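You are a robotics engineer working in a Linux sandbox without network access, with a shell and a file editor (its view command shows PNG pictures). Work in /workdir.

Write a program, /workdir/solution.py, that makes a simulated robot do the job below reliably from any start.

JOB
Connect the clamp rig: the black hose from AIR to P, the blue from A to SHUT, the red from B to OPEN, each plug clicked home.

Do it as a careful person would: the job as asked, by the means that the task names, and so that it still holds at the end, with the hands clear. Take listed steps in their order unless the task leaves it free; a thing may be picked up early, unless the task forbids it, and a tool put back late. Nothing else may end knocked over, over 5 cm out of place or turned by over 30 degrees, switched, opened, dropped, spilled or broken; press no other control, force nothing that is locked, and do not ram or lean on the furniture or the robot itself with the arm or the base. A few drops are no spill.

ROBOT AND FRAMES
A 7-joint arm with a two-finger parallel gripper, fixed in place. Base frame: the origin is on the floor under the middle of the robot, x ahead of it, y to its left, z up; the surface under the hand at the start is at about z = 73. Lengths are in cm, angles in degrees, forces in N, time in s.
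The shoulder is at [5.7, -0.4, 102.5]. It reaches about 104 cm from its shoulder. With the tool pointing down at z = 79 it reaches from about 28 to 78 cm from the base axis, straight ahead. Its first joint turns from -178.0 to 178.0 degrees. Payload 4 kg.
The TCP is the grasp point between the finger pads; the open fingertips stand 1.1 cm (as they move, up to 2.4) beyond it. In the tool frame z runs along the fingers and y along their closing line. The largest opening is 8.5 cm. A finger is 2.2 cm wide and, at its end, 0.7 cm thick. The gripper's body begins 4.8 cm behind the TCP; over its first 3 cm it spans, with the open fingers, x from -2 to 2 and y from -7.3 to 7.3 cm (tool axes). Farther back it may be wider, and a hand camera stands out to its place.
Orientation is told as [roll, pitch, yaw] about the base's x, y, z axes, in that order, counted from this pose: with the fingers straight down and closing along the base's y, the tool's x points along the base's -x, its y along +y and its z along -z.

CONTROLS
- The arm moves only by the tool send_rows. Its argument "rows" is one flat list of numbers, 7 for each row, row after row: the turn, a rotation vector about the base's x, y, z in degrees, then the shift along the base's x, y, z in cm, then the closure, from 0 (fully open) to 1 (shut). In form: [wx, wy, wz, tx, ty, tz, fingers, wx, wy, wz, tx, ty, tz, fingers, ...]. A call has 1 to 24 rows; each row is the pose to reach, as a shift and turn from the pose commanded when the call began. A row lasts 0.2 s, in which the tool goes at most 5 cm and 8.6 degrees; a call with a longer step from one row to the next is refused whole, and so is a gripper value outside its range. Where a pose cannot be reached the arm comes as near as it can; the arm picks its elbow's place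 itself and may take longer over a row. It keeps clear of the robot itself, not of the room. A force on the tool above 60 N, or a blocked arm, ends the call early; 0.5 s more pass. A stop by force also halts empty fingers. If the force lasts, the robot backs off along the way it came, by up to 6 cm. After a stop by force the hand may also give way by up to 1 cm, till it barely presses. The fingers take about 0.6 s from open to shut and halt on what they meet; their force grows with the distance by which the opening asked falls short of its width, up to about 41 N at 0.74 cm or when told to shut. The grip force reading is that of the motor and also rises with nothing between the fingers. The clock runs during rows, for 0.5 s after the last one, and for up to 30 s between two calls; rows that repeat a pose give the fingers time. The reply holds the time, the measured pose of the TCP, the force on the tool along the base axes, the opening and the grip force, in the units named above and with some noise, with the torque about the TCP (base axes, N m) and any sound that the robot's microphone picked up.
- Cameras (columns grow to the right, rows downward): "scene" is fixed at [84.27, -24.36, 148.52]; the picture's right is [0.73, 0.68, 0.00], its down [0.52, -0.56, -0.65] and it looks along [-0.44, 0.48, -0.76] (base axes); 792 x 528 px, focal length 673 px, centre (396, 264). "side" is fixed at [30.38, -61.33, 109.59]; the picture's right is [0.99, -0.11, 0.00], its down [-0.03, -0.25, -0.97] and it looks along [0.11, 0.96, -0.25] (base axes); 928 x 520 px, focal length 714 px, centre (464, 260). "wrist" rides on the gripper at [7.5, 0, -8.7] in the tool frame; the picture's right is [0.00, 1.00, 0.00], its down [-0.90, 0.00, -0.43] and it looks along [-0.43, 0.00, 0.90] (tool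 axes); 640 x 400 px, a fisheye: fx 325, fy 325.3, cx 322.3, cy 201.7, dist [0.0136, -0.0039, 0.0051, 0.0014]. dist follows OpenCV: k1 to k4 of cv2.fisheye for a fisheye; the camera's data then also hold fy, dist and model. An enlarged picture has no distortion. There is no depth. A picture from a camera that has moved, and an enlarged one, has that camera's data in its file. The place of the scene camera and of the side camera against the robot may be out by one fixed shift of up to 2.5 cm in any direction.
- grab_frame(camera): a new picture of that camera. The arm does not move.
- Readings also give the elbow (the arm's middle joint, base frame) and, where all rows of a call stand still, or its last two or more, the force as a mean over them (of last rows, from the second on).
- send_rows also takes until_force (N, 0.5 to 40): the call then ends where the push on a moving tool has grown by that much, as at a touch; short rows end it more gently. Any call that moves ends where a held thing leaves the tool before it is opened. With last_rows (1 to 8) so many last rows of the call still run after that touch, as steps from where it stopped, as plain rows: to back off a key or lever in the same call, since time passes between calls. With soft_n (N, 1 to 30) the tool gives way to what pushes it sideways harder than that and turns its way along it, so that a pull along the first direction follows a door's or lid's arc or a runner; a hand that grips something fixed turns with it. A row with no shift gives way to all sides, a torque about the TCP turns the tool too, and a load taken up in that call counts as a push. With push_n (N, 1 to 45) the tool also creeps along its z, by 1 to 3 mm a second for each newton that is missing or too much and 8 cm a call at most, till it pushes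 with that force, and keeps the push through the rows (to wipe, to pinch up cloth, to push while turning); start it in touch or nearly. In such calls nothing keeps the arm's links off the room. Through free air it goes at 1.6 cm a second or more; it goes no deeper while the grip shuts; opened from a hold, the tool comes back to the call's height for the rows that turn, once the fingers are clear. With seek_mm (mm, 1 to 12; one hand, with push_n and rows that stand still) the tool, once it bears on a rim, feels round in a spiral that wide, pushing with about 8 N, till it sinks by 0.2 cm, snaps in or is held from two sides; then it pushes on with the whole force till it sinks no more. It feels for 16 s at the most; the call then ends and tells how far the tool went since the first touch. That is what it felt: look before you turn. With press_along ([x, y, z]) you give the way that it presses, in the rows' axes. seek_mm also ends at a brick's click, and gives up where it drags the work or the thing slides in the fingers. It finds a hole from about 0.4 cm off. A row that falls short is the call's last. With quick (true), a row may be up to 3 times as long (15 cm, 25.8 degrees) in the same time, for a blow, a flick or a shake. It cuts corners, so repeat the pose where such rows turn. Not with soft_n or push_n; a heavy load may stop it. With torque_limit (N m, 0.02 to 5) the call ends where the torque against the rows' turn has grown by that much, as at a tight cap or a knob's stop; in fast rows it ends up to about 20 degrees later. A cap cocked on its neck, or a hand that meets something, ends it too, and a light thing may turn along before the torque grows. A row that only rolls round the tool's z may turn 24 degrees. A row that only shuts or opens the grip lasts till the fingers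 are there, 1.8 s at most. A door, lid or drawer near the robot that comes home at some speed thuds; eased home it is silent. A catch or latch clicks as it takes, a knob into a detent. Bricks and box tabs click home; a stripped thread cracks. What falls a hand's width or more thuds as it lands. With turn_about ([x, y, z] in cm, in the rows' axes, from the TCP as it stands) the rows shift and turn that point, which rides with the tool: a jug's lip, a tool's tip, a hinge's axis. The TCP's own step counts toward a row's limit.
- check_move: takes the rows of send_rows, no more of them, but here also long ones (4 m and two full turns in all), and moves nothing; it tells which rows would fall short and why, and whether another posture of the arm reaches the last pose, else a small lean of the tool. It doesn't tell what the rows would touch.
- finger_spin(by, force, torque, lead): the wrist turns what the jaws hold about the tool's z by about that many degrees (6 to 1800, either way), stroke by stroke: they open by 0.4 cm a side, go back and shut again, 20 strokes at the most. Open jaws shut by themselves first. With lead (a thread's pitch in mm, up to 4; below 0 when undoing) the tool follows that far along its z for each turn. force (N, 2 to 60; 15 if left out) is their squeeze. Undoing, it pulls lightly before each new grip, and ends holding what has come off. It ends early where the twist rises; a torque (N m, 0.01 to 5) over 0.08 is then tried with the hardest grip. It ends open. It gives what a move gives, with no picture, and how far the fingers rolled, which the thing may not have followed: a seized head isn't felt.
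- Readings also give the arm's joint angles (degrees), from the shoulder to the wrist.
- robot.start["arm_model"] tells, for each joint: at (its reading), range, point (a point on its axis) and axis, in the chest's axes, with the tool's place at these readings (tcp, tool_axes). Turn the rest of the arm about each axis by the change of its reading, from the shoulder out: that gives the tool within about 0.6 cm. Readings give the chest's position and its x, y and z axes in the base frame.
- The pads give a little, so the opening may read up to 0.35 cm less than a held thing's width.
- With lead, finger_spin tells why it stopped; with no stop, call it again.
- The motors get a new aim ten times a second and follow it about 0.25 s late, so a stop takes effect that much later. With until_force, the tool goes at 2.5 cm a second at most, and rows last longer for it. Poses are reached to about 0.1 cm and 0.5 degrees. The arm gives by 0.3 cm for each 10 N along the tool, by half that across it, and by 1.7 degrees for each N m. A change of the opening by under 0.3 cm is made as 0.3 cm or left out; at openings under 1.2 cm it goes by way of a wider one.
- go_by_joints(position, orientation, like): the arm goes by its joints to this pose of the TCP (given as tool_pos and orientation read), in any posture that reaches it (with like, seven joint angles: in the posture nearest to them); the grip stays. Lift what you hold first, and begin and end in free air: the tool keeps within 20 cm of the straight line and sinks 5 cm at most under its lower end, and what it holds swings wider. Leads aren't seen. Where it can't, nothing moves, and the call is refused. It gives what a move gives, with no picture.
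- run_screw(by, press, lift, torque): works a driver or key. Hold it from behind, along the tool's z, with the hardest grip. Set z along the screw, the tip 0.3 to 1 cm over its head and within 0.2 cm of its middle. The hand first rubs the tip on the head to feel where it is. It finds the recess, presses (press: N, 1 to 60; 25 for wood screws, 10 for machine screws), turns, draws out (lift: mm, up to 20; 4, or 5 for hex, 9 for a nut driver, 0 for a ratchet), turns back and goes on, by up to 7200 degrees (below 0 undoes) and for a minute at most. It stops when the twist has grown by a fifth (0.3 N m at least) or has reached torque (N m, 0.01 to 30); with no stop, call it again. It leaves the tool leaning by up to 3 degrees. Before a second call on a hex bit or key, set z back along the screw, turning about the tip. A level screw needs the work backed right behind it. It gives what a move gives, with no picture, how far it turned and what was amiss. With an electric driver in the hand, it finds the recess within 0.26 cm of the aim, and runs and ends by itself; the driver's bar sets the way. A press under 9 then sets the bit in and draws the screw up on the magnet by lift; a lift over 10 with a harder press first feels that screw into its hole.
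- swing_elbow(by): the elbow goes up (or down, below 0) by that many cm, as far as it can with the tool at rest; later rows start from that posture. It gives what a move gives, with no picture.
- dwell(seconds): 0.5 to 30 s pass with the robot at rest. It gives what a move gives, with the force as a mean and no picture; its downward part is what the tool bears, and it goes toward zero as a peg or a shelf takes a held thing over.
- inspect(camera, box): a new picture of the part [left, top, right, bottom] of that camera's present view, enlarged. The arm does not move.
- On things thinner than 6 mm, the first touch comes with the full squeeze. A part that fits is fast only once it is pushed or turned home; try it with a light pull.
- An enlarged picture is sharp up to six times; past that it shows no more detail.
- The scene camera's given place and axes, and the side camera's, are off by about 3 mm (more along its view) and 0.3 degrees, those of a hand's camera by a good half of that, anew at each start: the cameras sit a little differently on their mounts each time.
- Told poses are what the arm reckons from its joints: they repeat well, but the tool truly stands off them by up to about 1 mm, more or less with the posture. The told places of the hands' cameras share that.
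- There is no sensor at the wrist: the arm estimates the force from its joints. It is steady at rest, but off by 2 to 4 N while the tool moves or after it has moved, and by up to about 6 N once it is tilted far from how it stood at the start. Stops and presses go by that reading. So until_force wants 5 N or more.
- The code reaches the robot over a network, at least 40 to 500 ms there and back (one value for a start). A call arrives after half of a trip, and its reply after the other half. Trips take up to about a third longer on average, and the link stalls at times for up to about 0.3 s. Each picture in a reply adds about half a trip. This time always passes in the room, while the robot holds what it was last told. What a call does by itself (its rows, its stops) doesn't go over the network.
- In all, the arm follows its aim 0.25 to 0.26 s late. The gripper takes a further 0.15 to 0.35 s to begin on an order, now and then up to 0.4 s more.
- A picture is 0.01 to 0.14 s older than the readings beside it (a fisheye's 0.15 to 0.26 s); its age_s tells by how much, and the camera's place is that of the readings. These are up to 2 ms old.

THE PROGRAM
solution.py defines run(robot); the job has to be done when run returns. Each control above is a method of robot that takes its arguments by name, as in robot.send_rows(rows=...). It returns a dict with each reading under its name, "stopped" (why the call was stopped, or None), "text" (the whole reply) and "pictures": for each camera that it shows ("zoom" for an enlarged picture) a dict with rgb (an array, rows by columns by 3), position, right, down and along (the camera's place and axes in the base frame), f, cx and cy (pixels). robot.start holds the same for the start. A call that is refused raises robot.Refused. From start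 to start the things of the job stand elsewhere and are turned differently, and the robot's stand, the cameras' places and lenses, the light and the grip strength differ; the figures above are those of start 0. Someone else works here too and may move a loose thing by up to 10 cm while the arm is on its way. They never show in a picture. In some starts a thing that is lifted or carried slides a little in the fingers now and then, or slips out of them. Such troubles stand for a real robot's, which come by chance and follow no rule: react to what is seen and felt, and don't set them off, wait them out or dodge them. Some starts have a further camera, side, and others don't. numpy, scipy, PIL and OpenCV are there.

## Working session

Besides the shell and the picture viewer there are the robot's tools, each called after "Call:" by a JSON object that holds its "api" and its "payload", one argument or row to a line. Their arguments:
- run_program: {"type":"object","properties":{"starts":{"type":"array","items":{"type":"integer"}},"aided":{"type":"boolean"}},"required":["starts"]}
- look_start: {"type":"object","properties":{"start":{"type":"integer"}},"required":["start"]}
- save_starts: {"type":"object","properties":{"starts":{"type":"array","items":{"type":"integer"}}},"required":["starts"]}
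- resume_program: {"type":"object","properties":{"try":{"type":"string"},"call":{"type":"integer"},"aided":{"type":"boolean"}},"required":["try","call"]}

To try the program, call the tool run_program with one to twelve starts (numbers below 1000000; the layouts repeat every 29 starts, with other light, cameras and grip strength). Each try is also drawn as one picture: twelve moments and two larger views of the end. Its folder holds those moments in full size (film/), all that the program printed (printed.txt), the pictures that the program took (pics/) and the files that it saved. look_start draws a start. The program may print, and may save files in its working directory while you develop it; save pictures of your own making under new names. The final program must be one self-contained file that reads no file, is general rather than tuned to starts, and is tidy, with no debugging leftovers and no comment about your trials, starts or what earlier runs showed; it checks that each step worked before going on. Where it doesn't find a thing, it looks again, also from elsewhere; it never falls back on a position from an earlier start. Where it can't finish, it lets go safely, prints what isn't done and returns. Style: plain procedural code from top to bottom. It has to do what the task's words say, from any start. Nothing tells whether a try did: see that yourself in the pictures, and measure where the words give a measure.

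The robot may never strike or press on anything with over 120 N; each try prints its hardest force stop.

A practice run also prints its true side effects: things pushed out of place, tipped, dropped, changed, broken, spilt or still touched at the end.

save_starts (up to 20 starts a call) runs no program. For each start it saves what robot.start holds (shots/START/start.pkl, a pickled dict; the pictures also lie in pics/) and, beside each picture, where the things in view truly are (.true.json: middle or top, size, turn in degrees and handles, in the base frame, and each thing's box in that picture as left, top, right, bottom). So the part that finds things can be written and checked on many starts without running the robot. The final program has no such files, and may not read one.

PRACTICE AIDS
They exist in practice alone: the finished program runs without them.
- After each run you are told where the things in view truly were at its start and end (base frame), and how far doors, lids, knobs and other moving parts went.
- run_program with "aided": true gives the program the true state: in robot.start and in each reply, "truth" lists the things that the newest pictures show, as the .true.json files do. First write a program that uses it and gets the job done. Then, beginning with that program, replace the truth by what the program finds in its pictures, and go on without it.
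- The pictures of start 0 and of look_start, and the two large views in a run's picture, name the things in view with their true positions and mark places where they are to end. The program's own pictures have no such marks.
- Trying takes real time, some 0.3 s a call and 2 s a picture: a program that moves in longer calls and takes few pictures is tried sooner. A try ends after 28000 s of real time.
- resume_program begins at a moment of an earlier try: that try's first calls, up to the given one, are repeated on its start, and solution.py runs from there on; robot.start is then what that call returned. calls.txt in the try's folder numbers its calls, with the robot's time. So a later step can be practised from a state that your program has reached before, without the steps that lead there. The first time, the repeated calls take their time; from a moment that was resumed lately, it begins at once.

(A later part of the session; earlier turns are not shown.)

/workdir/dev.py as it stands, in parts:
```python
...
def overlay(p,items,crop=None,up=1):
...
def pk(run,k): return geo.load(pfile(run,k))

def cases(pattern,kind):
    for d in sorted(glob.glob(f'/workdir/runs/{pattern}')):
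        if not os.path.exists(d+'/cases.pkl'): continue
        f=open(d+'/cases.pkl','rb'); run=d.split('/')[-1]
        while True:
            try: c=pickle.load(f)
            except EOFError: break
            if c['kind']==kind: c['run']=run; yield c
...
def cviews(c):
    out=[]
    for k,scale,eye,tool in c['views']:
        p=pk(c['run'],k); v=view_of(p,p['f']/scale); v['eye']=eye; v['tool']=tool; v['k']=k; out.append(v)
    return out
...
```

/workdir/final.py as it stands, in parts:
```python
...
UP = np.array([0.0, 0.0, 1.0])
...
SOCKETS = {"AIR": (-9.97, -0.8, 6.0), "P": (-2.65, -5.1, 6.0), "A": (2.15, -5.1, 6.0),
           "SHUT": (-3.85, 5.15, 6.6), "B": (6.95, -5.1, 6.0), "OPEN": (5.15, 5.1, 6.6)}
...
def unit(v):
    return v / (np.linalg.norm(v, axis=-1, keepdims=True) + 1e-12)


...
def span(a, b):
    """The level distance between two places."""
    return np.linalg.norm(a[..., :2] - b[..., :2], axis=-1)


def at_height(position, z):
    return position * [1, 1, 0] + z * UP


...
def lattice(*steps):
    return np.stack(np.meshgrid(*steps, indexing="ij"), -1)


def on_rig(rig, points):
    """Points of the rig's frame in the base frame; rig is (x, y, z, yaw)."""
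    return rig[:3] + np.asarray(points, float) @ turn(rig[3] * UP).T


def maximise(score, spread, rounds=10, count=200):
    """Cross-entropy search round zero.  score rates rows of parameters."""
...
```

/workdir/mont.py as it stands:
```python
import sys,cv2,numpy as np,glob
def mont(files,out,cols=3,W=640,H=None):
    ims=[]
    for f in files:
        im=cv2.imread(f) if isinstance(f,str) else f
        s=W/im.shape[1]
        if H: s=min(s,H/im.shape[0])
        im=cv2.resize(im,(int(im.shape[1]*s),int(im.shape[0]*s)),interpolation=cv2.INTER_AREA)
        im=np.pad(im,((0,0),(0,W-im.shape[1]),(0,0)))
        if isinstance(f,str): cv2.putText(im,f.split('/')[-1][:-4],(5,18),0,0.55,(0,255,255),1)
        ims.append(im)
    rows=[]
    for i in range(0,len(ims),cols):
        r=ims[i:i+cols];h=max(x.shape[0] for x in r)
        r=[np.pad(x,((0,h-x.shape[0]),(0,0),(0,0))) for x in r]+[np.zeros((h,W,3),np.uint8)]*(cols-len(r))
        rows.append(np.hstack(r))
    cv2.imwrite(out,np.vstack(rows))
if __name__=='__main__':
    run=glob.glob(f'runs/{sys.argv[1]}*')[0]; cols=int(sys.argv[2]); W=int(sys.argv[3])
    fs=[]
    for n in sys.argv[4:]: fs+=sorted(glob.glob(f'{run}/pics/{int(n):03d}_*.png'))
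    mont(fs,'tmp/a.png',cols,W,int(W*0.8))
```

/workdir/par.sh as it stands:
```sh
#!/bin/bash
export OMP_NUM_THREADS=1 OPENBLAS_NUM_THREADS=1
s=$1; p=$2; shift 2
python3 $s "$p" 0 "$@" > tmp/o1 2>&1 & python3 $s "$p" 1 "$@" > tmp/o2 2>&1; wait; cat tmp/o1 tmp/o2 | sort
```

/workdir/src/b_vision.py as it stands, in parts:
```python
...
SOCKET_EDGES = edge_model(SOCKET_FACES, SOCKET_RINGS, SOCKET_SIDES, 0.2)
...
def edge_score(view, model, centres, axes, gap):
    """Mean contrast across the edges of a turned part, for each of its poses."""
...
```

```bash
cd /workdir; cat > t36.py <<'E'
from dev import *
ims=[]
for a in sys.argv[1:]:
    run,k=a.split(':'); k=int(k)
    for c in cases(run,'socket'):
        if c['views'][-1][0]!=k: continue
        vs=cviews(c); top=c['found'][0]
        print(run,[ (v['eye']-top).round(1) for v in vs], top, c['top'])
        for v in vs:
            p=pk(run,v['k']); p=dict(p,position=v['eye'])
            im=overlay(p,[(SOCKET_EDGES,top,UP)],crop=400,up=400/(v['scale']*4.5)); ims.append(im)
while len(ims)%4: ims.append(ims[0]*0)
cv2.imwrite('tmp/a.png',np.vstack([np.hstack(ims[i:i+4]) for i in range(0,len(ims),4)]))
E
python3 t36.py 021_start100:39 021_start100:78 021_start103:75 021_start105:35 021_start104:111 021_start106:161
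```

```text
021_start100 [array([ -0.3, -13.6,   8.8]), array([ -0.4, -13.5,   4.3])] [51.56329082 -4.37586969 78.87761221] [51.35940017 -4.89371489 79.        ]
021_start100 [array([-8.7, -9.8,  8.6]), array([-8.7, -9.8,  4.2])] [53.50370297 -9.39192996 79.01084915] [53.16463391 -9.34131325 79.        ]
021_start103 [array([12.8,  4.7, 12.1]), array([12.8,  4.7,  7.6])] [52.01979282 -9.83013233 79.37985687] [52.60211274 -9.5278836  79.6       ]
021_start105 [array([-10.1,   8.2,   8.7]), array([-10.2,   8.3,   4.4])] [45.30858466  6.3953928  78.98958156] [45.32722884  6.18482359 79.        ]
021_start104 [array([ -0.7, -13.1,   8.4]), array([ -0.7, -13. ,   4. ])] [ 43.35399191 -11.17493837  79.102362  ] [ 43.10984557 -10.76183734  79.        ]
021_start106 [array([  4.6, -12.8,   8.5]), array([  4.3, -12.9,   4.2])] [56.2898084  11.87526167 79.05578666] [56.18627198 11.69255875 79.        ]
```

View /workdir/tmp/a.png

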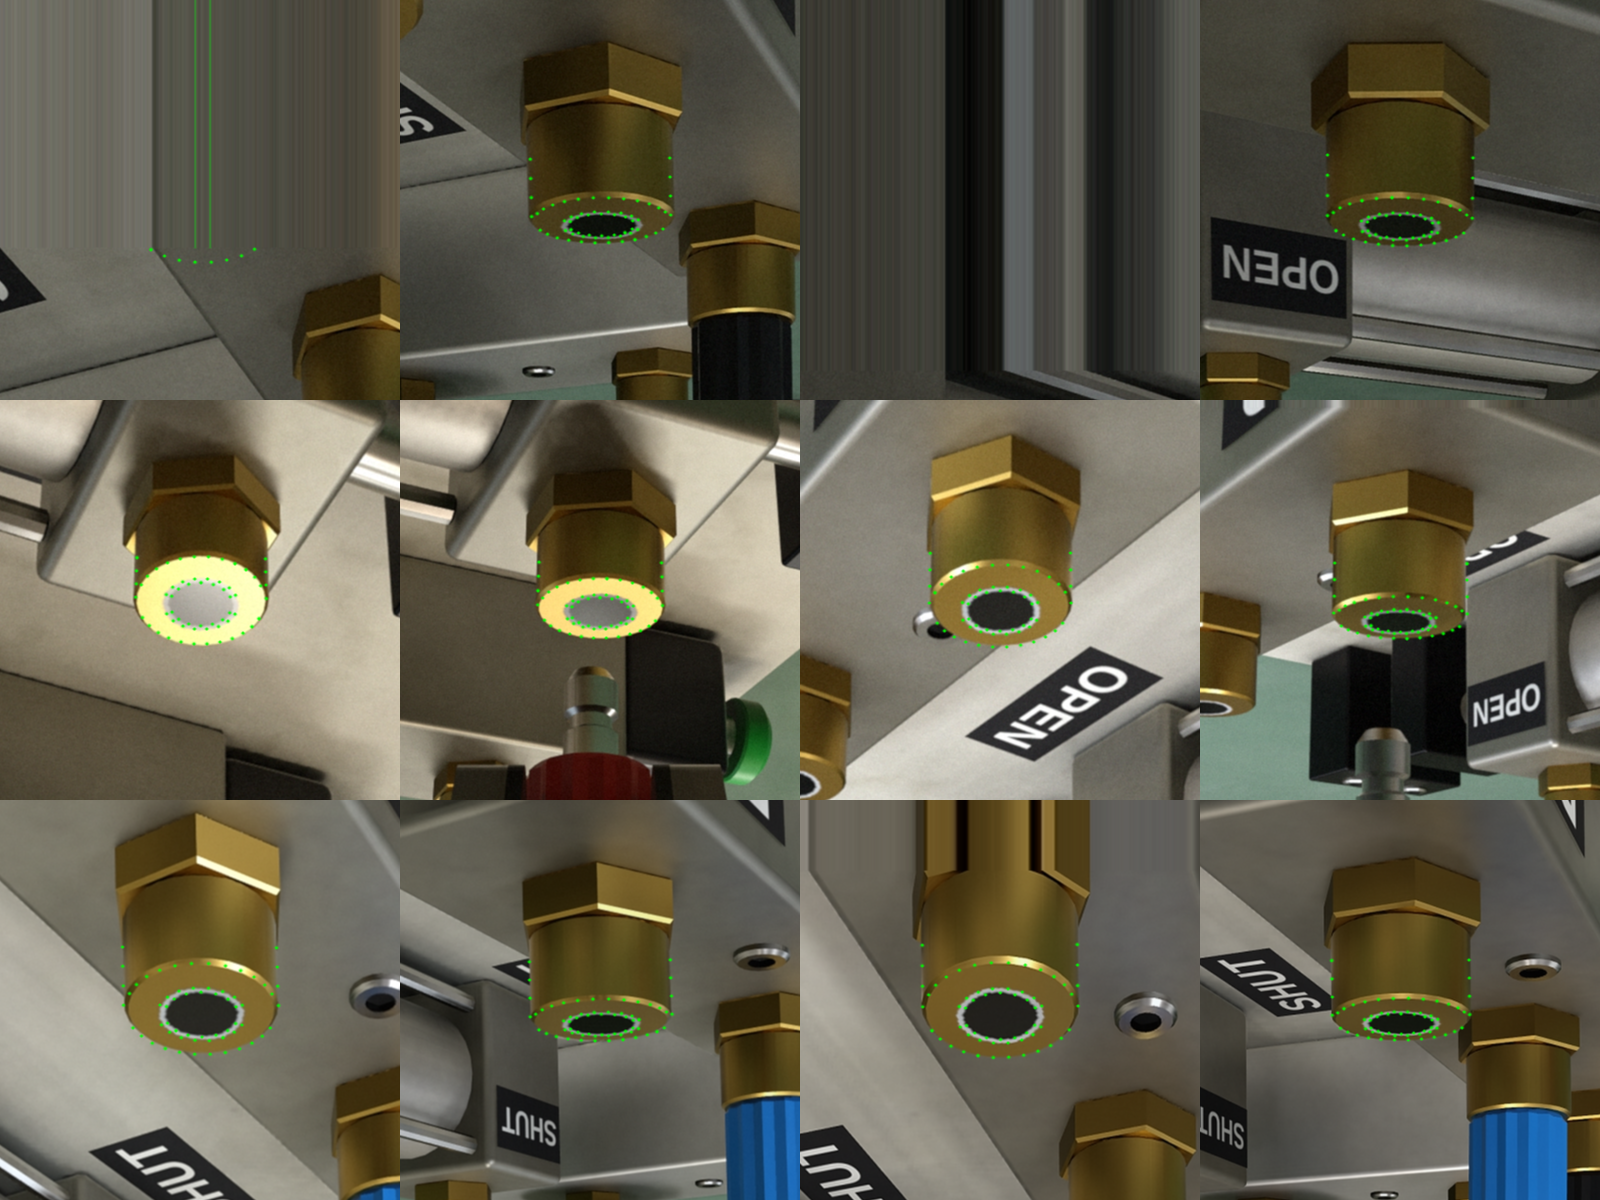

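```bash
cd /workdir; cat > solution.py <<'E'
def run(robot):
    r = robot.dwell(seconds=0.5); print(r["tool_pos"], r["force"], r["width"])
    r = robot.send_rows(rows=[0,0,0,0,0,0,1]*2, push_n=24, seek_mm=8, press_along=[0,0,-1])
    print(r["text"])
    r = robot.dwell(seconds=0.5); print(r["tool_pos"], r["force"], r["width"])
E
```

```text
(no output)
```

Call:
{"api": "resume_program", "payload": {
  "try": "021_start100",
  "call": 138,
  "aided": true
}}

```text
start 100: the program ran to its end; ended at 263 s after 3 calls; force stops 0; side effects: cr rig is still touched; cr blue hose a is still touched; picture: runs/022_start100/film.png
truly, at the start (base frame, cm): black hose middle [47.1, 25.2, 73.5]; black plug middle [57.4, 28.0, 73.9], turned -74.0 degrees; black plug middle [57.6, 23.7, 73.7], turned -86.0 degrees; blue hose middle [55.8, 33.1, 73.5]; blue plug middle [45.3, 30.5, 73.9], turned 104.0 degrees; blue plug middle [45.3, 34.8, 73.7], turned 92.0 degrees; red hose middle [52.6, 46.6, 73.5]; red plug middle [44.7, 39.3, 73.9], turned 134.0 degrees; red plug middle [42.6, 42.9, 73.7], turned 122.0 degrees
truly, at the end (base frame, cm): black hose middle [49.3, 3.2, 90.3]; black plug middle [49.6, -0.6, 80.1], turned 35.0 degrees; black plug middle [50.8, 7.7, 80.1], turned -28.0 degrees; blue hose middle [47.1, -8.1, 87.6]; blue plug middle [51.4, -4.0, 80.3], turned 148.0 degrees; blue plug middle [46.4, -8.7, 75.2], turned 150.0 degrees; red hose middle [52.6, 46.6, 73.5]; red plug middle [44.7, 39.3, 73.9], turned 134.0 degrees; red plug middle [42.6, 42.9, 73.7], turned 122.0 degrees; clamp rig middle [55.3, -1.3, 76.6], turned -68.0 degrees
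[51.5, -6.59, 81.81] [3.7, 0.3, 2.0] 1.41
time_s: 262.0
tool_pos: [51.54, -6.24, 80.77]
orientation: [2.9, -69.6, 88.2]
force: [2.9, -0.4, 2.3]
mean force: [3.22, 0.26, 8.62]
torque: [-0.26, 0.22, 0.76]
width: 1.36
finger_force: 33.1
joint angles: [-37.6, 69.9, -0.3, 74.0, -46.9, 93.5, -28.6]
elbow: [37.0, -24.59, 116.91]
joints allow a turn about the tool's z of: [160.0, -280.0]
the tool went since the first touch: [0.04, 0.36, -1.02]
chest position: [-0.0, -0.01, 102.49]
chest axes: [[1.0, 0.0, 0.0], [0.0, 1.0, 0.0], [0.0, 0.0, 1.0]]
stopped in row 2: it sank and bears again, or is held from two sides; the commanded pose is now the measured one
[51.54, -6.24, 80.78] [3.1, -0.6, 1.7] 1.36
```

Call:
{"api": "resume_program", "payload": {
  "try": "021_start105",
  "call": 121,
  "aided": true
}}

```text
start 105: the program ran to its end; ended at 221 s after 3 calls; force stops 0; side effects: cr black hose a is still touched; picture: runs/023_start105/film.png
truly, at the start (base frame, cm): black hose middle [36.9, 30.0, 73.5]; black plug middle [47.2, 32.9, 73.9], turned -73.0 degrees; black plug middle [47.5, 28.6, 73.7], turned -85.0 degrees; blue hose middle [50.7, 38.0, 73.5]; blue plug middle [40.3, 35.5, 73.9], turned 104.0 degrees; blue plug middle [40.2, 39.9, 73.7], turned 92.0 degrees; red hose middle [51.6, 45.8, 73.5]; red plug middle [41.3, 43.0, 73.9], turned 106.0 degrees; red plug middle [41.1, 47.3, 73.7], turned 94.0 degrees; clamp rig middle [50.8, 5.0, 76.6], turned -75.0 degrees
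truly, at the end (base frame, cm): black hose middle [45.4, 10.5, 90.2]; black plug middle [45.3, 6.3, 80.1], turned -13.0 degrees; black plug middle [47.4, 14.4, 80.1], turned -26.0 degrees; blue hose middle [50.7, 38.0, 73.5]; blue plug middle [40.3, 35.5, 73.9], turned 104.0 degrees; blue plug middle [40.2, 39.9, 73.7], turned 92.0 degrees; red hose middle [51.6, 45.8, 73.5]; red plug middle [41.3, 43.0, 73.9], turned 106.0 degrees; red plug middle [41.1, 47.3, 73.7], turned 94.0 degrees; clamp rig middle [50.8, 5.0, 76.6], turned -75.0 degrees
[44.18, 7.43, 82.41] [1.1, 3.5, -3.3] 1.4
time_s: 219.9
tool_pos: [43.9, 7.54, 81.05]
orientation: [-0.5, -57.2, -39.9]
force: [-0.7, 2.9, -1.8]
mean force: [-1.33, 4.41, 9.42]
torque: [-0.4, -0.19, -0.23]
width: 1.4
finger_force: 27.0
joint angles: [63.1, 51.1, 13.1, 133.4, 87.4, 46.8, -3.5]
elbow: [21.41, 29.0, 128.8]
joints allow a turn about the tool's z of: [170.0, -180.0]
the tool went since the first touch: [-0.24, 0.12, -1.32]
chest position: [-0.0, 0.0, 102.47]
chest axes: [[1.0, 0.0, 0.0], [0.0, 1.0, 0.0], [0.0, 0.0, 1.0]]
heard: snap
stopped in row 2: it sank and bears again, or is held from two sides; the commanded pose is now the measured one
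[43.9, 7.54, 81.05] [-0.6, 2.8, -1.4] 1.4
```

```bash
cd /workdir; cat > t40.py <<'E'
from dev import *
import dev
pat=sys.argv[1]; part=int(sys.argv[2])
def fs(views, prior, k, kz):
    def score(tops, gap):
        edges=np.mean([edge_score(view, SOCKET_EDGES, tops, UP + 0 * tops, gap) for view in views], 0)
        return edges - (tops - prior) ** 2 @ [k, k, kz]
    steps = np.arange(-0.6, 0.61, 0.08)
    tops = prior + lattice(steps, steps, steps[2:-2]).reshape(-1, 3)
    top = tops[np.argmax(score(tops, 0.06))]
    for gap in (0.04, 0.02):
        shift, mark = maximise(lambda x: score(top + x, gap), [2 * gap] * 3, 7, 120)
        top = top + shift
    return top, mark
out=[]
for n,d in enumerate(sorted(glob.glob('runs/'+pat))):
    if n%2!=part: continue
    run=d.split('/')[-1]
    seated=[t for c in cases(run,'seated') for l in c['truth'] for t in l if 'plug' in t['name'] and t.get('tilt',0)<3 and 80.0<t['centre'][2]<80.8]
    held={c['views'][0][0]:c for c in cases(run,'held')}
    for c in cases(run,'socket'):
        ts=[t['centre'] for t in seated if span(np.array(t['centre']),c['top'])<1.5]
        if not ts: continue
        true=np.median(ts,0); true[2]=79.0 if true[2]<80.4 else 79.6
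        h=held.get(c['views'][-1][0]) or held[c['views'][-1][0]+1]; p,R=h['views'][0][3]; hold=h['found'][0]; q=p+R@(hold[0]+0.25*hold[1])
        cand=[np.array(t['centre']) for l in h['truth'] for t in l if t['name']==h['colour']+' plug']; tq=min(cand,key=lambda t:np.linalg.norm(t-q))
        if np.linalg.norm(q-tq)>0.8: continue
        prior=min(on_rig(c['rig'],list(SOCKETS.values())),key=lambda t:np.linalg.norm(t-true)); vs=cviews(c)
        sight=unit(at_height(true-c['views'][-1][2],0)); row=[np.degrees(np.arctan2(hold[1][0],hold[1][2]))]
        for est in [prior,c['found'][0]]+[fs(vs,prior,*k)[0] for k in ((0.1,0.1),(0.2,0.2),(0.2,0.6),(0.4,0.4),(0.4,1.0),(0.8,0.8))]:
            e=(est-true)-(q-tq); row+=[e@sight,e@np.cross(UP,sight),e[2]]
        print(run,c['views'][-1][0],*np.round(row,3))
E
./par.sh t40.py "0[12][169]_*" > tmp/s40.txt; python3 - <<'E'
import numpy as np
np.set_printoptions(suppress=True,linewidth=200)
L=[l.split() for l in open('/workdir/tmp/s40.txt')]; R=np.array([l[2:] for l in L],float); new=np.array([l[0][:3]=='021' for l in L])
for nm,sel in (('old',~new),('new',new)):
  for lo,hi in ((0,55),(55,90)):
    S=R[sel&(R[:,0]>=lo)&(R[:,0]<hi)][:,1:].reshape(-1,8,3)
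    print(nm,lo,hi,len(S)); print(' mean along',S[...,0].mean(0).round(2)); print(' sd along  ',S[...,0].std(0).round(2)); print(' max along ',abs(S[...,0]).max(0).round(2)); print(' sd side   ',S[...,1].std(0).round(2))
E
```

```text
old 0 55 109
 mean along [0.04 0.08 0.07 0.07 0.07 0.07 0.07 0.06]
 sd along   [0.15 0.07 0.07 0.07 0.07 0.07 0.07 0.07]
 max along  [0.39 0.32 0.3  0.23 0.3  0.23 0.23 0.24]
 sd side    [0.17 0.05 0.05 0.05 0.04 0.04 0.04 0.04]
old 55 90 39
 mean along [ 0.01 -0.07 -0.03 -0.   -0.    0.01 -0.    0.01]
 sd along   [0.18 0.17 0.15 0.09 0.09 0.09 0.11 0.11]
 max along  [0.4  0.62 0.62 0.23 0.24 0.22 0.43 0.43]
 sd side    [0.17 0.04 0.04 0.04 0.04 0.04 0.04 0.04]
new 0 55 58
 mean along [0.05 0.1  0.1  0.1  0.1  0.1  0.1  0.08]
 sd along   [0.14 0.12 0.12 0.12 0.11 0.11 0.1  0.07]
 max along  [0.36 0.69 0.66 0.64 0.63 0.61 0.59 0.29]
 sd side    [0.16 0.04 0.04 0.04 0.04 0.04 0.04 0.04]
new 55 90 28
 mean along [0.01 0.12 0.03 0.03 0.04 0.03 0.03 0.03]
 sd along   [0.16 0.27 0.12 0.11 0.11 0.1  0.11 0.11]
 max along  [0.39 0.83 0.26 0.26 0.26 0.25 0.26 0.25]
 sd side    [0.19 0.05 0.05 0.05 0.04 0.07 0.05 0.09]
```

```bash
cd /workdir; ls; cat build.sh; wc -l src/*; cat src/a_head.py src/b_vision.py
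```

```text
body.py
build.sh
dev.py
final.py
fk.py
geo.py
lg.sh
lib0.py
lib1.py
m.py
mont.py
par.sh
pics
runs
shots
solution.py
src
src_013
src_019
start0
summary.txt
t1.py
t10.py
t11.py
t12.py
t13.py
t14.py
t15.py
t16.py
t17.py
t18.py
t19.py
t2.py
t20.py
t21.py
t22.py
t23.py
t24.py
t25.py
t26.py
t27.py
t28.py
t29.py
t3.py
t30.py
t31.py
t32.py
t33.py
t34.py
t35.py
t36.py
t37.py
t38.py
t39.py
t4.py
t40.py
t5.py
t6.py
t7.py
t8.py
t9.py
tmp
#!/bin/bash
cd /workdir; cat src/[a-y]_*.py > final.py; if [ "$1" = final ]; then cp final.py solution.py; else cat final.py src/z_dev.py > solution.py; fi; python3 -c "import ast;ast.parse(open('/workdir/solution.py').read())" && wc -l solution.py
  134 src/a_head.py
  344 src/b_vision.py
  345 src/c_plan.py
  141 src/d_motion.py
  276 src/e_job.py
   97 src/z_dev.py
 1337 total
"""Connect the clamp rig: black hose AIR-P, blue hose A-SHUT, red hose B-OPEN.

Lengths are in cm, angles in degrees.  A pose is (position, 3x3 axes).  A plug is
(centre of its body, unit axis towards its tip).
"""
import cv2
import numpy as np
from scipy import ndimage
from scipy.spatial.transform import Rotation

HOSES = [("black", "AIR", "P"), ("blue", "A", "SHUT"), ("red", "B", "OPEN")]
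COLOURS = {socket: colour for colour, *ends in HOSES for socket in ends}
PARTNERS = {socket: other for _, *ends in HOSES for socket, other in zip(ends, ends[::-1])}
TABLE_Z = 73.0
UP = np.array([0.0, 0.0, 1.0])
TOOL_DOWN = np.diag([-1.0, 1.0, -1.0])
BEARINGS = np.arange(0, 360, 10.0)

# The rig in its own frame, whose origin lies on the table under the middle of the plate.
SOCKETS = {"AIR": (-9.97, -0.8, 6.0), "P": (-2.65, -5.1, 6.0), "A": (2.15, -5.1, 6.0),
           "SHUT": (-3.85, 5.15, 6.6), "B": (6.95, -5.1, 6.0), "OPEN": (5.15, 5.1, 6.6)}
PLATE = (-13.5, 13.5, -9.5, 9.5, 1.0)
BLOCKS = [(-4.9, 9.15, -6.85, -3.35, 4.5), (9.2, 11.7, -6.7, -3.7, 4.2), (11.7, 14.7, -6.9, -3.5, 4.5),
          (-12.2, -7.7, -2.6, 8.0, 4.5), (-11.9, -7.9, 3.2, 7.2, 7.3), (-5.25, 6.55, 3.2, 7.1, 5.2),
          (6.6, 10.0, 3.6, 6.6, 4.3), (11.3, 13.3, 3.1, 6.8, 4.6)]

# Turned parts, along their axes.  Faces: (place, radius, radius of what stands out of it, way it faces).
# Rings: (place, radius).  Sides: (from, to, radius).
PLUG_FACES = [(2.5, 0.17, 0.0, 1), (1.3, 0.62, 0.29, 1), (-1.3, 0.59, 0.45, -1), (-2.0, 0.35, 0.3, -1)]
PLUG_RINGS = [(2.36, 0.29), (1.99, 0.29), (1.76, 0.29), (-1.2, 0.68), (-1.91, 0.45)]
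PLUG_SIDES = [(2.0, 2.36, 0.29), (1.4, 1.76, 0.29), (-1.91, -1.3, 0.45)]
BODY_SIDE = (-1.2, 1.24, 0.68)
SOCKET_FACES = [(0.0, 0.36, 0.0, 1), (0.0, 0.425, 0.0, 1), (-0.04, 0.73, 0.0, 1)]
SOCKET_RINGS = [(0.0, 0.36), (0.0, 0.425), (-0.04, 0.73)]
SOCKET_SIDES = [(-0.8, -0.07, 0.75)]
PLUG_TIP, PLUG_FRONT, PLUG_FERRULE, PLUG_REAR = 2.5, 1.3, -1.7, -2.0
HOSE_LENGTH, LOOP_WIDTH, LOOP_CURL = 32.0, 6.6, 18.0

# The scores above which the pictures are taken to show a thing.
PLUG_MARK, NEAR_MARK, SEATED_MARK, HELD_MARK = 3.15, 2.7, 2.3, 4.5
RIG_MARK, SOCKET_MARK, WALL_MARK = 0.45, 0.25, 0.12

# The arm, and the hand as boxes (x, |y|, z ranges in the tool's frame); the fingers' y counts from their pads.
SHOULDER = np.array([6.0, 0.0, 102.5])
UPPER_ARM, FOREARM, WRIST_TO_TCP = 42.07, 31.4, 30.95
FINGER_BOXES = [(-1.1, 1.1, 0, 0.8, 1.5, 2.43), (-1.1, 1.1, 0, 1.3, -1.4, 1.5),
                (-1.4, 1.4, 0, 3.0, -3.4, -1.4), (-2.0, 2.0, 0, 4.2, -5.0, -3.4)]
BODY_BOXES = [(-2.0, 2.0, 0, 6.6, -10.4, -5.0), (-3.75, 3.75, 0, 3.75, -31.0, -10.4),
              (-5.4, -3.1, 0, 1.7, -12.3, -8.3), (3.75, 9.8, 0, 2.2, -12.4, -8.5),
              (3.3, 7.7, 0, 4.3, -16.5, -14.2)]
PAD_CORNER = np.array([-1.1, 0.0, 2.43])
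FULL_OPENING, GAP = 8.5, 2.7
TETHER_Z, HIGH_Z, CARRY_Z = TABLE_Z + 17, TABLE_Z + 28, TABLE_Z + 38
HOVER = 5.5
TOO_COSTLY = 13.0
MOST_TRIES = 8


# ---------------------------------------------------------------- geometry

def unit(v):
    return v / (np.linalg.norm(v, axis=-1, keepdims=True) + 1e-12)


def dot(a, b):
    return np.sum(a * b, axis=-1, keepdims=True)


def turn(vector):
    return Rotation.from_rotvec(vector, degrees=True).as_matrix()


def turn_between(axes, other):
    return Rotation.from_matrix(other @ np.swapaxes(axes, -1, -2)).as_rotvec(degrees=True)


def heading(angle):
    angle = np.radians(angle)
    return np.stack([np.cos(angle), np.sin(angle), np.zeros_like(angle)], -1)


def bearing(v):
    return np.degrees(np.arctan2(v[..., 1], v[..., 0]))


def wrap(angle):
    return (angle + 180) % 360 - 180


def angle_between(a, b):
    return np.degrees(np.arccos(np.clip(dot(unit(a), unit(b))[..., 0], -1, 1)))


def span(a, b):
    """The level distance between two places."""
    return np.linalg.norm(a[..., :2] - b[..., :2], axis=-1)


def at_height(position, z):
    return position * [1, 1, 0] + z * UP


def across(axis):
    """Two unit vectors at right angles to the axis and to each other."""
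    first = unit(np.cross(axis, UP if abs(axis[2]) < 0.8 else [1.0, 0, 0]))
    return first, np.cross(axis, first)


def ramp(x, low, high):
    return np.clip((x - low) / (high - low), 0, 1)


def lattice(*steps):
    return np.stack(np.meshgrid(*steps, indexing="ij"), -1)


def on_rig(rig, points):
    """Points of the rig's frame in the base frame; rig is (x, y, z, yaw)."""
    return rig[:3] + np.asarray(points, float) @ turn(rig[3] * UP).T


def maximise(score, spread, rounds=10, count=200):
    """Cross-entropy search round zero.  score rates rows of parameters."""
    rng = np.random.default_rng(0)
    best, mean, shape = np.zeros(len(spread)), np.zeros(len(spread)), np.diag(np.square(spread))
    for _ in range(rounds):
        tries = np.vstack([best, mean, rng.multivariate_normal(mean, shape, count)])
        marks = score(tries)
        elite = tries[np.argsort(-marks)[:count // 8]]
        best, steps = elite[0], elite - mean
        mean, shape = elite.mean(0), 0.2 * shape + 0.8 * steps.T @ steps / len(elite)
    return best, marks.max()


# ---------------------------------------------------------------- pictures

def view_of(picture, distance):
    """A picture with its camera and its colour maps, for things at about this distance."""
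    u, _, vt = np.linalg.svd(np.array([picture[k] for k in ("right", "down", "along")], float))
    scale = picture["f"] / distance
    view = {"eye": np.array(picture["position"], float), "axes": u @ vt, "scale": scale,
            "focal": np.array([picture["f"], picture.get("fy", picture["f"])]),
            "centre": np.array([picture["cx"], picture["cy"]]),
            "dist": picture["dist"] if picture.get("model") == "fisheye" else None}
    rgb = picture["rgb"].astype(np.float32)
    log = np.log(blur(rgb, 0.7) + 8)
    r, g, b = cv2.split(log)
    red = ramp(r - g, 0.45, 0.8) * ramp(g - b, 0.75, 0.5)
    blue = ramp(b - r, 0.3, 0.7) * ramp(b - g, 0.0, 0.12)
    brass = ramp(g - b, 0.22, 0.5) * ramp(r - g, -0.05, 0.08) * (1 - red)
    light = log.max(2)
    green = ramp(g - (r + b) / 2, 0.04, 0.14)
    black = ramp(np.float32(np.percentile(light[::4, ::4], 65)) - light, 0.1, 1.2) ** 0.8
    black *= (1 - 0.8 * green) * (1 - red) * (1 - blue) * (1 - brass)
    view.update(red=red, blue=blue, black=black, brass=brass, rgb=rgb)
    return view


def blur(image, sigma):
    return cv2.GaussianBlur(image, (0, 0), max(sigma, 0.3))


def project(view, points):
    q = (points - view["eye"]) @ view["axes"].T
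    if view["dist"] is None:
        gain = 1 / np.maximum(q[..., 2], 1e-3)
    else:
        radius = np.hypot(q[..., 0], q[..., 1]) + 1e-9
        theta = np.arctan2(radius, q[..., 2])
        gain = theta * np.polyval([*view["dist"][::-1], 1], theta ** 2) / radius
    return view["centre"] + view["focal"] * q[..., :2] * gain[..., None]


def sample(view, image, points, outside=0.0):
    """The image's values where the points show."""
    pixels = project(view, points).astype(np.float32).reshape(-1, 2)
    count = len(pixels)
    pixels = np.vstack([pixels, np.zeros((-count % 1024, 2), np.float32)]).reshape(-1, 1024, 2)
    values = cv2.remap(image, pixels.clip(-9, 9999), None, cv2.INTER_LINEAR, borderValue=(outside,) * 3)
    return values.reshape(-1, *image.shape[2:])[:count].reshape(*points.shape[:-1], *image.shape[2:])


def facing(view, centres, axes):
    """For turned parts: their frames, as rows (axis, towards the camera, sideways)."""
    sight = view["eye"] - centres
    near = unit(sight - dot(sight, axes) * axes)
    return np.stack([axes, near, np.cross(axes, near)], -2)


def edge_model(faces, rings, sides, spacing):
    """The edges of a turned part as rows of (place, near, near if seen from beyond, side, on a circle)."""
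    rows = []
    for place, radius, inner, way in faces + [(*ring, ring[1], 1) for ring in rings]:
        count = int(3 * radius / spacing) + 2
        for side in radius * np.sin(np.radians(np.linspace(-68, 68, count))):
            rim = np.sqrt(radius ** 2 - side ** 2)
            in_sight = np.sqrt(inner ** 2 - side ** 2) if abs(side) < inner else -rim
            rows.append((place, *(rim, in_sight)[::way], side, 1))
    for start, end, radius in sides:
        for place in np.arange(start + spacing / 2, end, spacing):
            rows += [(place, 0, 0, radius, 0), (place, 0, 0, -radius, 0)]
    return np.array(rows, float)


PLUG_EDGES = edge_model(PLUG_FACES, PLUG_RINGS, PLUG_SIDES + [BODY_SIDE], 0.2)
HELD_EDGES = edge_model(PLUG_FACES, PLUG_RINGS, PLUG_SIDES, 0.1)
SEATED_EDGES = edge_model(PLUG_FACES[1:], PLUG_RINGS[3:], PLUG_SIDES[2:] + [BODY_SIDE], 0.15)
SOCKET_EDGES = edge_model(SOCKET_FACES, SOCKET_RINGS, SOCKET_SIDES, 0.2)


def edge_points(view, model, centres, axes):
    """The points and tangents of a turned part's edges, for each of its poses."""
    place, near, near_beyond, side, circle = model.T
    near = np.where(dot(view["eye"] - centres, axes) > place, near_beyond, near)
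    frames = facing(view, centres, axes)
    points = np.stack(np.broadcast_arrays(place, near, side), -1) @ frames
    tangents = np.stack(np.broadcast_arrays(1 - circle, -side * circle, near * circle), -1) @ frames
    return centres[..., None, :] + points, tangents


def edge_score(view, model, centres, axes, gap):
    """Mean contrast across the edges of a turned part, for each of its poses."""
    if gap not in view:
        view[gap] = blur(view["rgb"], 0.7 * gap * view["scale"])
    points, tangents = edge_points(view, model, centres, axes)
    normals = gap * unit(np.cross(tangents, points - view["eye"]))
    step = sample(view, view[gap], points + normals, np.nan) - sample(view, view[gap], points - normals, np.nan)
    contrast = np.nan_to_num(np.linalg.norm(step, axis=-1))
    return 0.4 * np.log1p(contrast / 20).mean(-1)


def plug_template():
    """Rows of (along, near, side, weight of the hose's colour, weight of brass)."""
    patches = [((-1.1, -0.4, 0.4, 1.1), (-0.45, 0, 0.45), 0.7, 1.0, 0.0),
               ((-1.0, 0.0, 1.0), (-1.0, 1.0), 0.0, -0.7, 0.0),
               ((-1.55, -1.8), (-0.25, 0, 0.25), 0.45, -0.3, 0.7),
               ((-1.75,), (-0.85, 0.85), 0.0, -0.2, -0.3),
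               ((-2.4, -3.0), (0,), 0.3, 0.3, -0.2),
               ((-2.7,), (-0.75, 0.75), 0.0, -0.2, 0.0),
               ((1.9, 2.3), (0,), 0.3, -0.3, 0.0)]
    return np.array([(place, np.sqrt(max(radius ** 2 - side ** 2, 0)), side,
                      colour / len(places) / len(sides), brass / len(places) / len(sides))
                     for places, sides, radius, colour, brass in patches
                     for place in places for side in sides])


PLUG_TEMPLATE = plug_template()


def colour_score(views, colour, centres, axes):
    """How much the colours look like a plug (0 to 2), for each pose."""
    total = 0
    for view in views:
        if (colour, "pair") not in view:
            view[colour, "pair"] = blur(np.dstack([view[colour], view["brass"]]), 0.08 * view["scale"])
        spots = centres[..., None, :] + PLUG_TEMPLATE[:, :3] @ facing(view, centres, axes)
        total = total + np.sum(sample(view, view[colour, "pair"], spots) * PLUG_TEMPLATE[:, 3:], (-1, -2))
    return total / len(views)


def plug_score(views, colour, centres, axes, model=PLUG_EDGES):
    """How much colours and edges together look like a plug, for each pose."""
    edges = np.mean([edge_score(view, model, centres, axes, 0.05) for view in views], 0)
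    return colour_score(views, colour, centres, axes) + 6 * edges


def right_colour(views, colour, plug):
    """1 where the plug's body has this colour, down to 0 where it has not."""
    body = PLUG_TEMPLATE[:12, :3]
    return ramp(np.mean([sample(view, view[colour], plug[0] + body @ facing(view, *plug)) for view in views]), 0.2, 0.42)


def fit_plug(views, colour, plug):
    """The pose near this one that fits best, first by colours and then by edges too, and its score."""
    for score, shift, tilt in ((colour_score, 0.25, 0.12), (plug_score, 0.1, 0.05)):
        first, second = across(plug[1])

        def poses(x):
            return plug[0] + x[..., :3], unit(plug[1] + x[..., 3:4] * first + x[..., 4:5] * second)

        best, mark = maximise(lambda x: score(views, colour, *poses(x)), [shift] * 3 + [tilt] * 2, 9, 160)
        plug = poses(best)
    return plug, mark * right_colour(views, colour, plug)


def refit_plug(view, colour, plug):
    """The plug moved and turned, across the line of sight only, to where a near view shows it, and its score."""
    sight = unit(plug[0] - view["eye"])
    sideways = unit(np.cross(sight, plug[1]))

    def poses(x):
        return (plug[0] + x[..., :1] * sideways + x[..., 1:2] * np.cross(sight, sideways),
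                unit(plug[1] + x[..., 2:] * sideways))

    steps = np.arange(-1.0, 1.01, 0.08)
    tries = lattice(steps, steps, np.arange(-0.24, 0.25, 0.08)).reshape(-1, 3)
    start = tries[plug_score([view], colour, *poses(tries)).argmax()]
    shift, mark = maximise(lambda x: plug_score([view], colour, *poses(start + x)), [0.05] * 3, 5, 80)
    return poses(start + shift), mark * right_colour([view], colour, poses(start + shift))


def fit_seated(views, colour, plug):
    """How far from this place the views show a plug that stands in a socket, and its score."""
    def score(shifts):
        return plug_score(views, colour, plug[0] + shifts, plug[1] + 0 * shifts, SEATED_EDGES)

    steps = np.arange(-0.5, 0.51, 0.1)
    shifts = lattice(steps, steps, np.arange(-0.5, 1.3, 0.1)).reshape(-1, 3)
    start = shifts[score(shifts).argmax()]
    shift, mark = maximise(lambda x: score(start + x), [0.05, 0.05, 0.08], 6, 100)
    return start + shift, mark * right_colour(views, colour, (plug[0] + start + shift, plug[1]))


def part_votes(views, colour, points):
    """How well the views agree that a plug's body, and that a brass ferrule, is at each of the points."""
    votes = 0
    for view in views:
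        if (colour, "parts") not in view:
            scale = view["scale"]
            body = blur(view[colour], 0.3 * scale) - 0.7 * blur(view[colour], 1.6 * scale)
            ferrule = blur(view["brass"], 0.25 * scale) - 0.8 * blur(view["brass"], 0.8 * scale)
            view[colour, "parts"] = np.dstack([ramp(body, 0.25, 0.55), np.sqrt(ramp(ferrule, 0, 0.2))])
        votes = votes + sample(view, view[colour, "parts"], points)
    return np.moveaxis(votes, -1, 0)


def guess_plugs(views, colour, middle, reach, height):
    """Rough plugs within reach of middle and up to this height over the table, the likeliest first."""
    steps = np.arange(-reach, reach + 0.1, 0.4)
    grid = lattice(middle[0] + steps, middle[1] + steps, TABLE_Z + np.arange(0.6, height, 0.4))
    bodies, ferrules = part_votes(views, colour, grid)
    votes = bodies * ndimage.maximum_filter(ferrules, 11)
    peaks = votes > 0.7 * ndimage.maximum_filter(votes, 5)
    centres, order = grid[peaks][np.argsort(-votes[peaks])[:3000]], np.arange(200)
    slope = 0.45 - 1.45 * (order + 0.5) / len(order)
    axes = heading(137.5 * order) * np.sqrt(1 - slope ** 2)[:, None] + slope[:, None] * UP
    if not len(centres):
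        return []
    votes = (part_votes(views, colour, centres[:, None] + PLUG_FERRULE * axes)[1]
             + part_votes(views, colour, centres[:, None] + 0.7 * axes)[0])
    centres, axes, guesses = centres.repeat(10, 0), axes[np.argsort(-votes)[:, :10].ravel()], []
    marks = colour_score(views, colour, centres, axes)
    for _ in range(40):
        centre, axis = centres[marks.argmax()], axes[marks.argmax()]
        guesses.append((centre, axis))
        marks[np.linalg.norm(centres - centre, axis=1) + 1.3 * np.linalg.norm(axes - axis, axis=1) < 1 + reach / 20] = -9
    return guesses


def find_plugs(views, colour, middle, reach, known):
    """The plugs of this colour, other than the known ones, that the views agree on within reach of middle."""
    guesses = [plug for plug in guess_plugs(views, colour, middle, reach, 13) if is_apart(plug, known)]
    plugs = []
    for plug, mark in sorted((fit_plug(views, colour, plug) for plug in guesses[:12]), key=lambda fit: -fit[1]):
        if mark > PLUG_MARK and is_apart(plug, known + plugs):
            plugs.append(plug)
    return plugs[:2 - len(known)]


def is_apart(plug, others):
    """Whether the plug overlaps none of the others."""
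    places = np.linspace(PLUG_REAR, PLUG_FRONT, 9)[:, None]
    points = (plug[0] + places * plug[1])[:, None]
    return all(np.linalg.norm(points - (centre + places * axis), axis=-1).min() > 1.0 for centre, axis in others)


def socket_spots(view):
    """A map that is high on brass patches of a socket's size."""
    if "spots" not in view:
        view["spots"] = blur(view["brass"], 0.5 * view["scale"]) - blur(view["brass"], 1.6 * view["scale"])
    return view["spots"]


def rig_score(views, rigs):
    """How well all six sockets fall on brass, for each row of rig poses."""
    tops = rig_sockets(rigs) - 1.5 * UP
    found = np.mean([sample(view, socket_spots(view), tops) for view in views], 0)
    return np.sqrt(found.clip(0, 1)).mean(-1)


def rig_sockets(rigs):
    axes = Rotation.from_euler("z", rigs[:, 3:], degrees=True).as_matrix()
    return rigs[:, None, :3] + np.array(list(SOCKETS.values())) @ axes.transpose(0, 2, 1)


def search_rig(views, middle, reach):
    """The rig's rough pose within reach of middle, from the pattern of its sockets, and its score."""
    steps = np.arange(-reach - 12, reach + 12, 0.4)
    grid = lattice(middle[0] + steps, middle[1] + steps, [TABLE_Z + 5.0])[:, :, 0]
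    found = np.mean([sample(view, socket_spots(view), grid) for view in views], 0)
    found = np.sqrt(blur(found, 1.0).clip(0, 0.3))
    guesses = []
    for yaw in range(0, 360, 3):
        cells = np.rint(on_rig(np.array([0, 0, 0, yaw]), list(SOCKETS.values()))[:, :2] / 0.4).astype(int)
        total = sum(np.roll(found, -cell, (0, 1)) for cell in cells)
        place = grid.reshape(-1, 3)[total.argmax()]
        guesses.append((total.max(), np.array([place[0], place[1], TABLE_Z, yaw])))
    rig = max(guesses, key=lambda guess: guess[0])[1]
    shift, mark = maximise(lambda x: rig_score(views, rig + x), [0.3, 0.3, 0.3, 2.0])
    return rig + shift, mark


def fit_rig(views, rig):
    """The rig's pose near this one that fits the edges of its sockets best."""
    for gap, spread in ((0.12, 0.2), (0.04, 0.05)):
        def score(x):
            tops = rig_sockets(rig + x)
            return sum(edge_score(view, SOCKET_EDGES, tops, UP + 0 * tops, gap).mean(-1) for view in views)

        rig = rig + maximise(score, [spread, spread, spread, 5 * spread], 7, 120)[0]
    return rig


def fit_socket(views, top):
    """The top of the socket that the views show near this place, and its score."""
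    def score(tops, gap):
        return np.mean([edge_score(view, SOCKET_EDGES, tops, UP + 0 * tops, gap) for view in views], 0)

    steps = np.arange(-0.6, 0.61, 0.08)
    tops = top + lattice(steps, steps, steps[2:-2]).reshape(-1, 3)
    top = tops[np.argmax(score(tops, 0.06) - 0.05 * np.linalg.norm(tops - top, axis=1))]
    for gap in (0.04, 0.02):
        shift, mark = maximise(lambda x: score(top + x, gap), [2 * gap] * 3, 7, 120)
        top = top + shift
    return top, mark


def fit_held(view, colour, expected):
    """The plug between the pads and its score; expected and the answer are in the tool's frame."""
    position, axes = view["tool"]
    rear = expected[0] - PLUG_FRONT * expected[1]
    sight = unit(rear - (view["eye"] - position) @ axes)
    shifts = np.array([np.cross([0, 1.0, 0], sight), sight, [0, 1.0, 0]])
    pitch = np.arctan2(expected[1][0], expected[1][2])

    def poses(x):
        """Rows of (across the view, along the view, sideways, pitch, swing) about the body's rear face."""
        angles = pitch + np.radians(x[..., 3])
        axis = unit(np.stack([np.sin(angles), np.radians(x[..., 4]), np.cos(angles)], -1))
        return rear * [1, 0, 1] + x[..., :3] @ shifts + PLUG_FRONT * axis, axis

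    def score(x, gap):
        centre, axis = poses(x)
        plug = position + centre @ axes.T, axis @ axes.T
        return colour_score([view], colour, *plug) + 12 * edge_score(view, HELD_EDGES, *plug, gap)

    fits = []
    for tilt in (0, -10, 10, -22, 22, -38, 38):
        tries = lattice(np.arange(-2, 2, 0.06), np.arange(-1.6, 1.7, 0.4), [-0.12, 0, 0.12], [tilt], [0]).reshape(-1, 5)
        start = tries[np.argmax(score(tries, 0.06) - 0.2 * np.linalg.norm(tries[:, :2], axis=1))]
        shift, mark = maximise(lambda x: score(start + x, 0.04), [0.04, 0.2, 0.06, 4, 1.5], 7, 120)
        fits.append((mark, start + shift))
    start = max(fits, key=lambda fit: fit[0])[1]
    shift, mark = maximise(lambda x: score(start + x, 0.022), [0.02, 0.08, 0.02, 3, 0.6], 14, 200)
    centre, axis = poses(start + shift)
    return (centre, axis), mark * right_colour([view], colour, (position + axes @ centre, axes @ axis))


def find_wall(views, place, away):
    """The straight edge beyond this place, roughly towards away, where the table meets something darker.

    It is given as (outward normal, distance along it), or None where there is no such edge.
    """
    normals = heading(away + np.arange(-70, 71, 2.0))
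    outs, alongs = np.arange(3, 60, 1.0), np.arange(-45, 46, 1.5)
    points = at_height(place, TABLE_Z) + (outs[:, None, None, None] * normals[:, None]
                                          + alongs[:, None] * np.cross(UP, normals)[:, None])
    marks = 0
    for view in views:
        light = sample(view, np.log(blur(view["rgb"][..., 1], 2.0) + 8), points, np.nan)
        drops = np.minimum(light[:-6] - light[4:-2], light[2:-4] - light[6:])
        marks = marks + np.nan_to_num(drops).clip(-0.3, 0.3).mean(-1)
    distances = normals @ place + outs[3:-3, None]
    marks[distances < normals @ SHOULDER + 27] = 0
    out, direction = np.unravel_index(marks.argmax(), marks.shape)
    return (normals[direction], distances[out, direction]) if marks.max() > WALL_MARK else None
```

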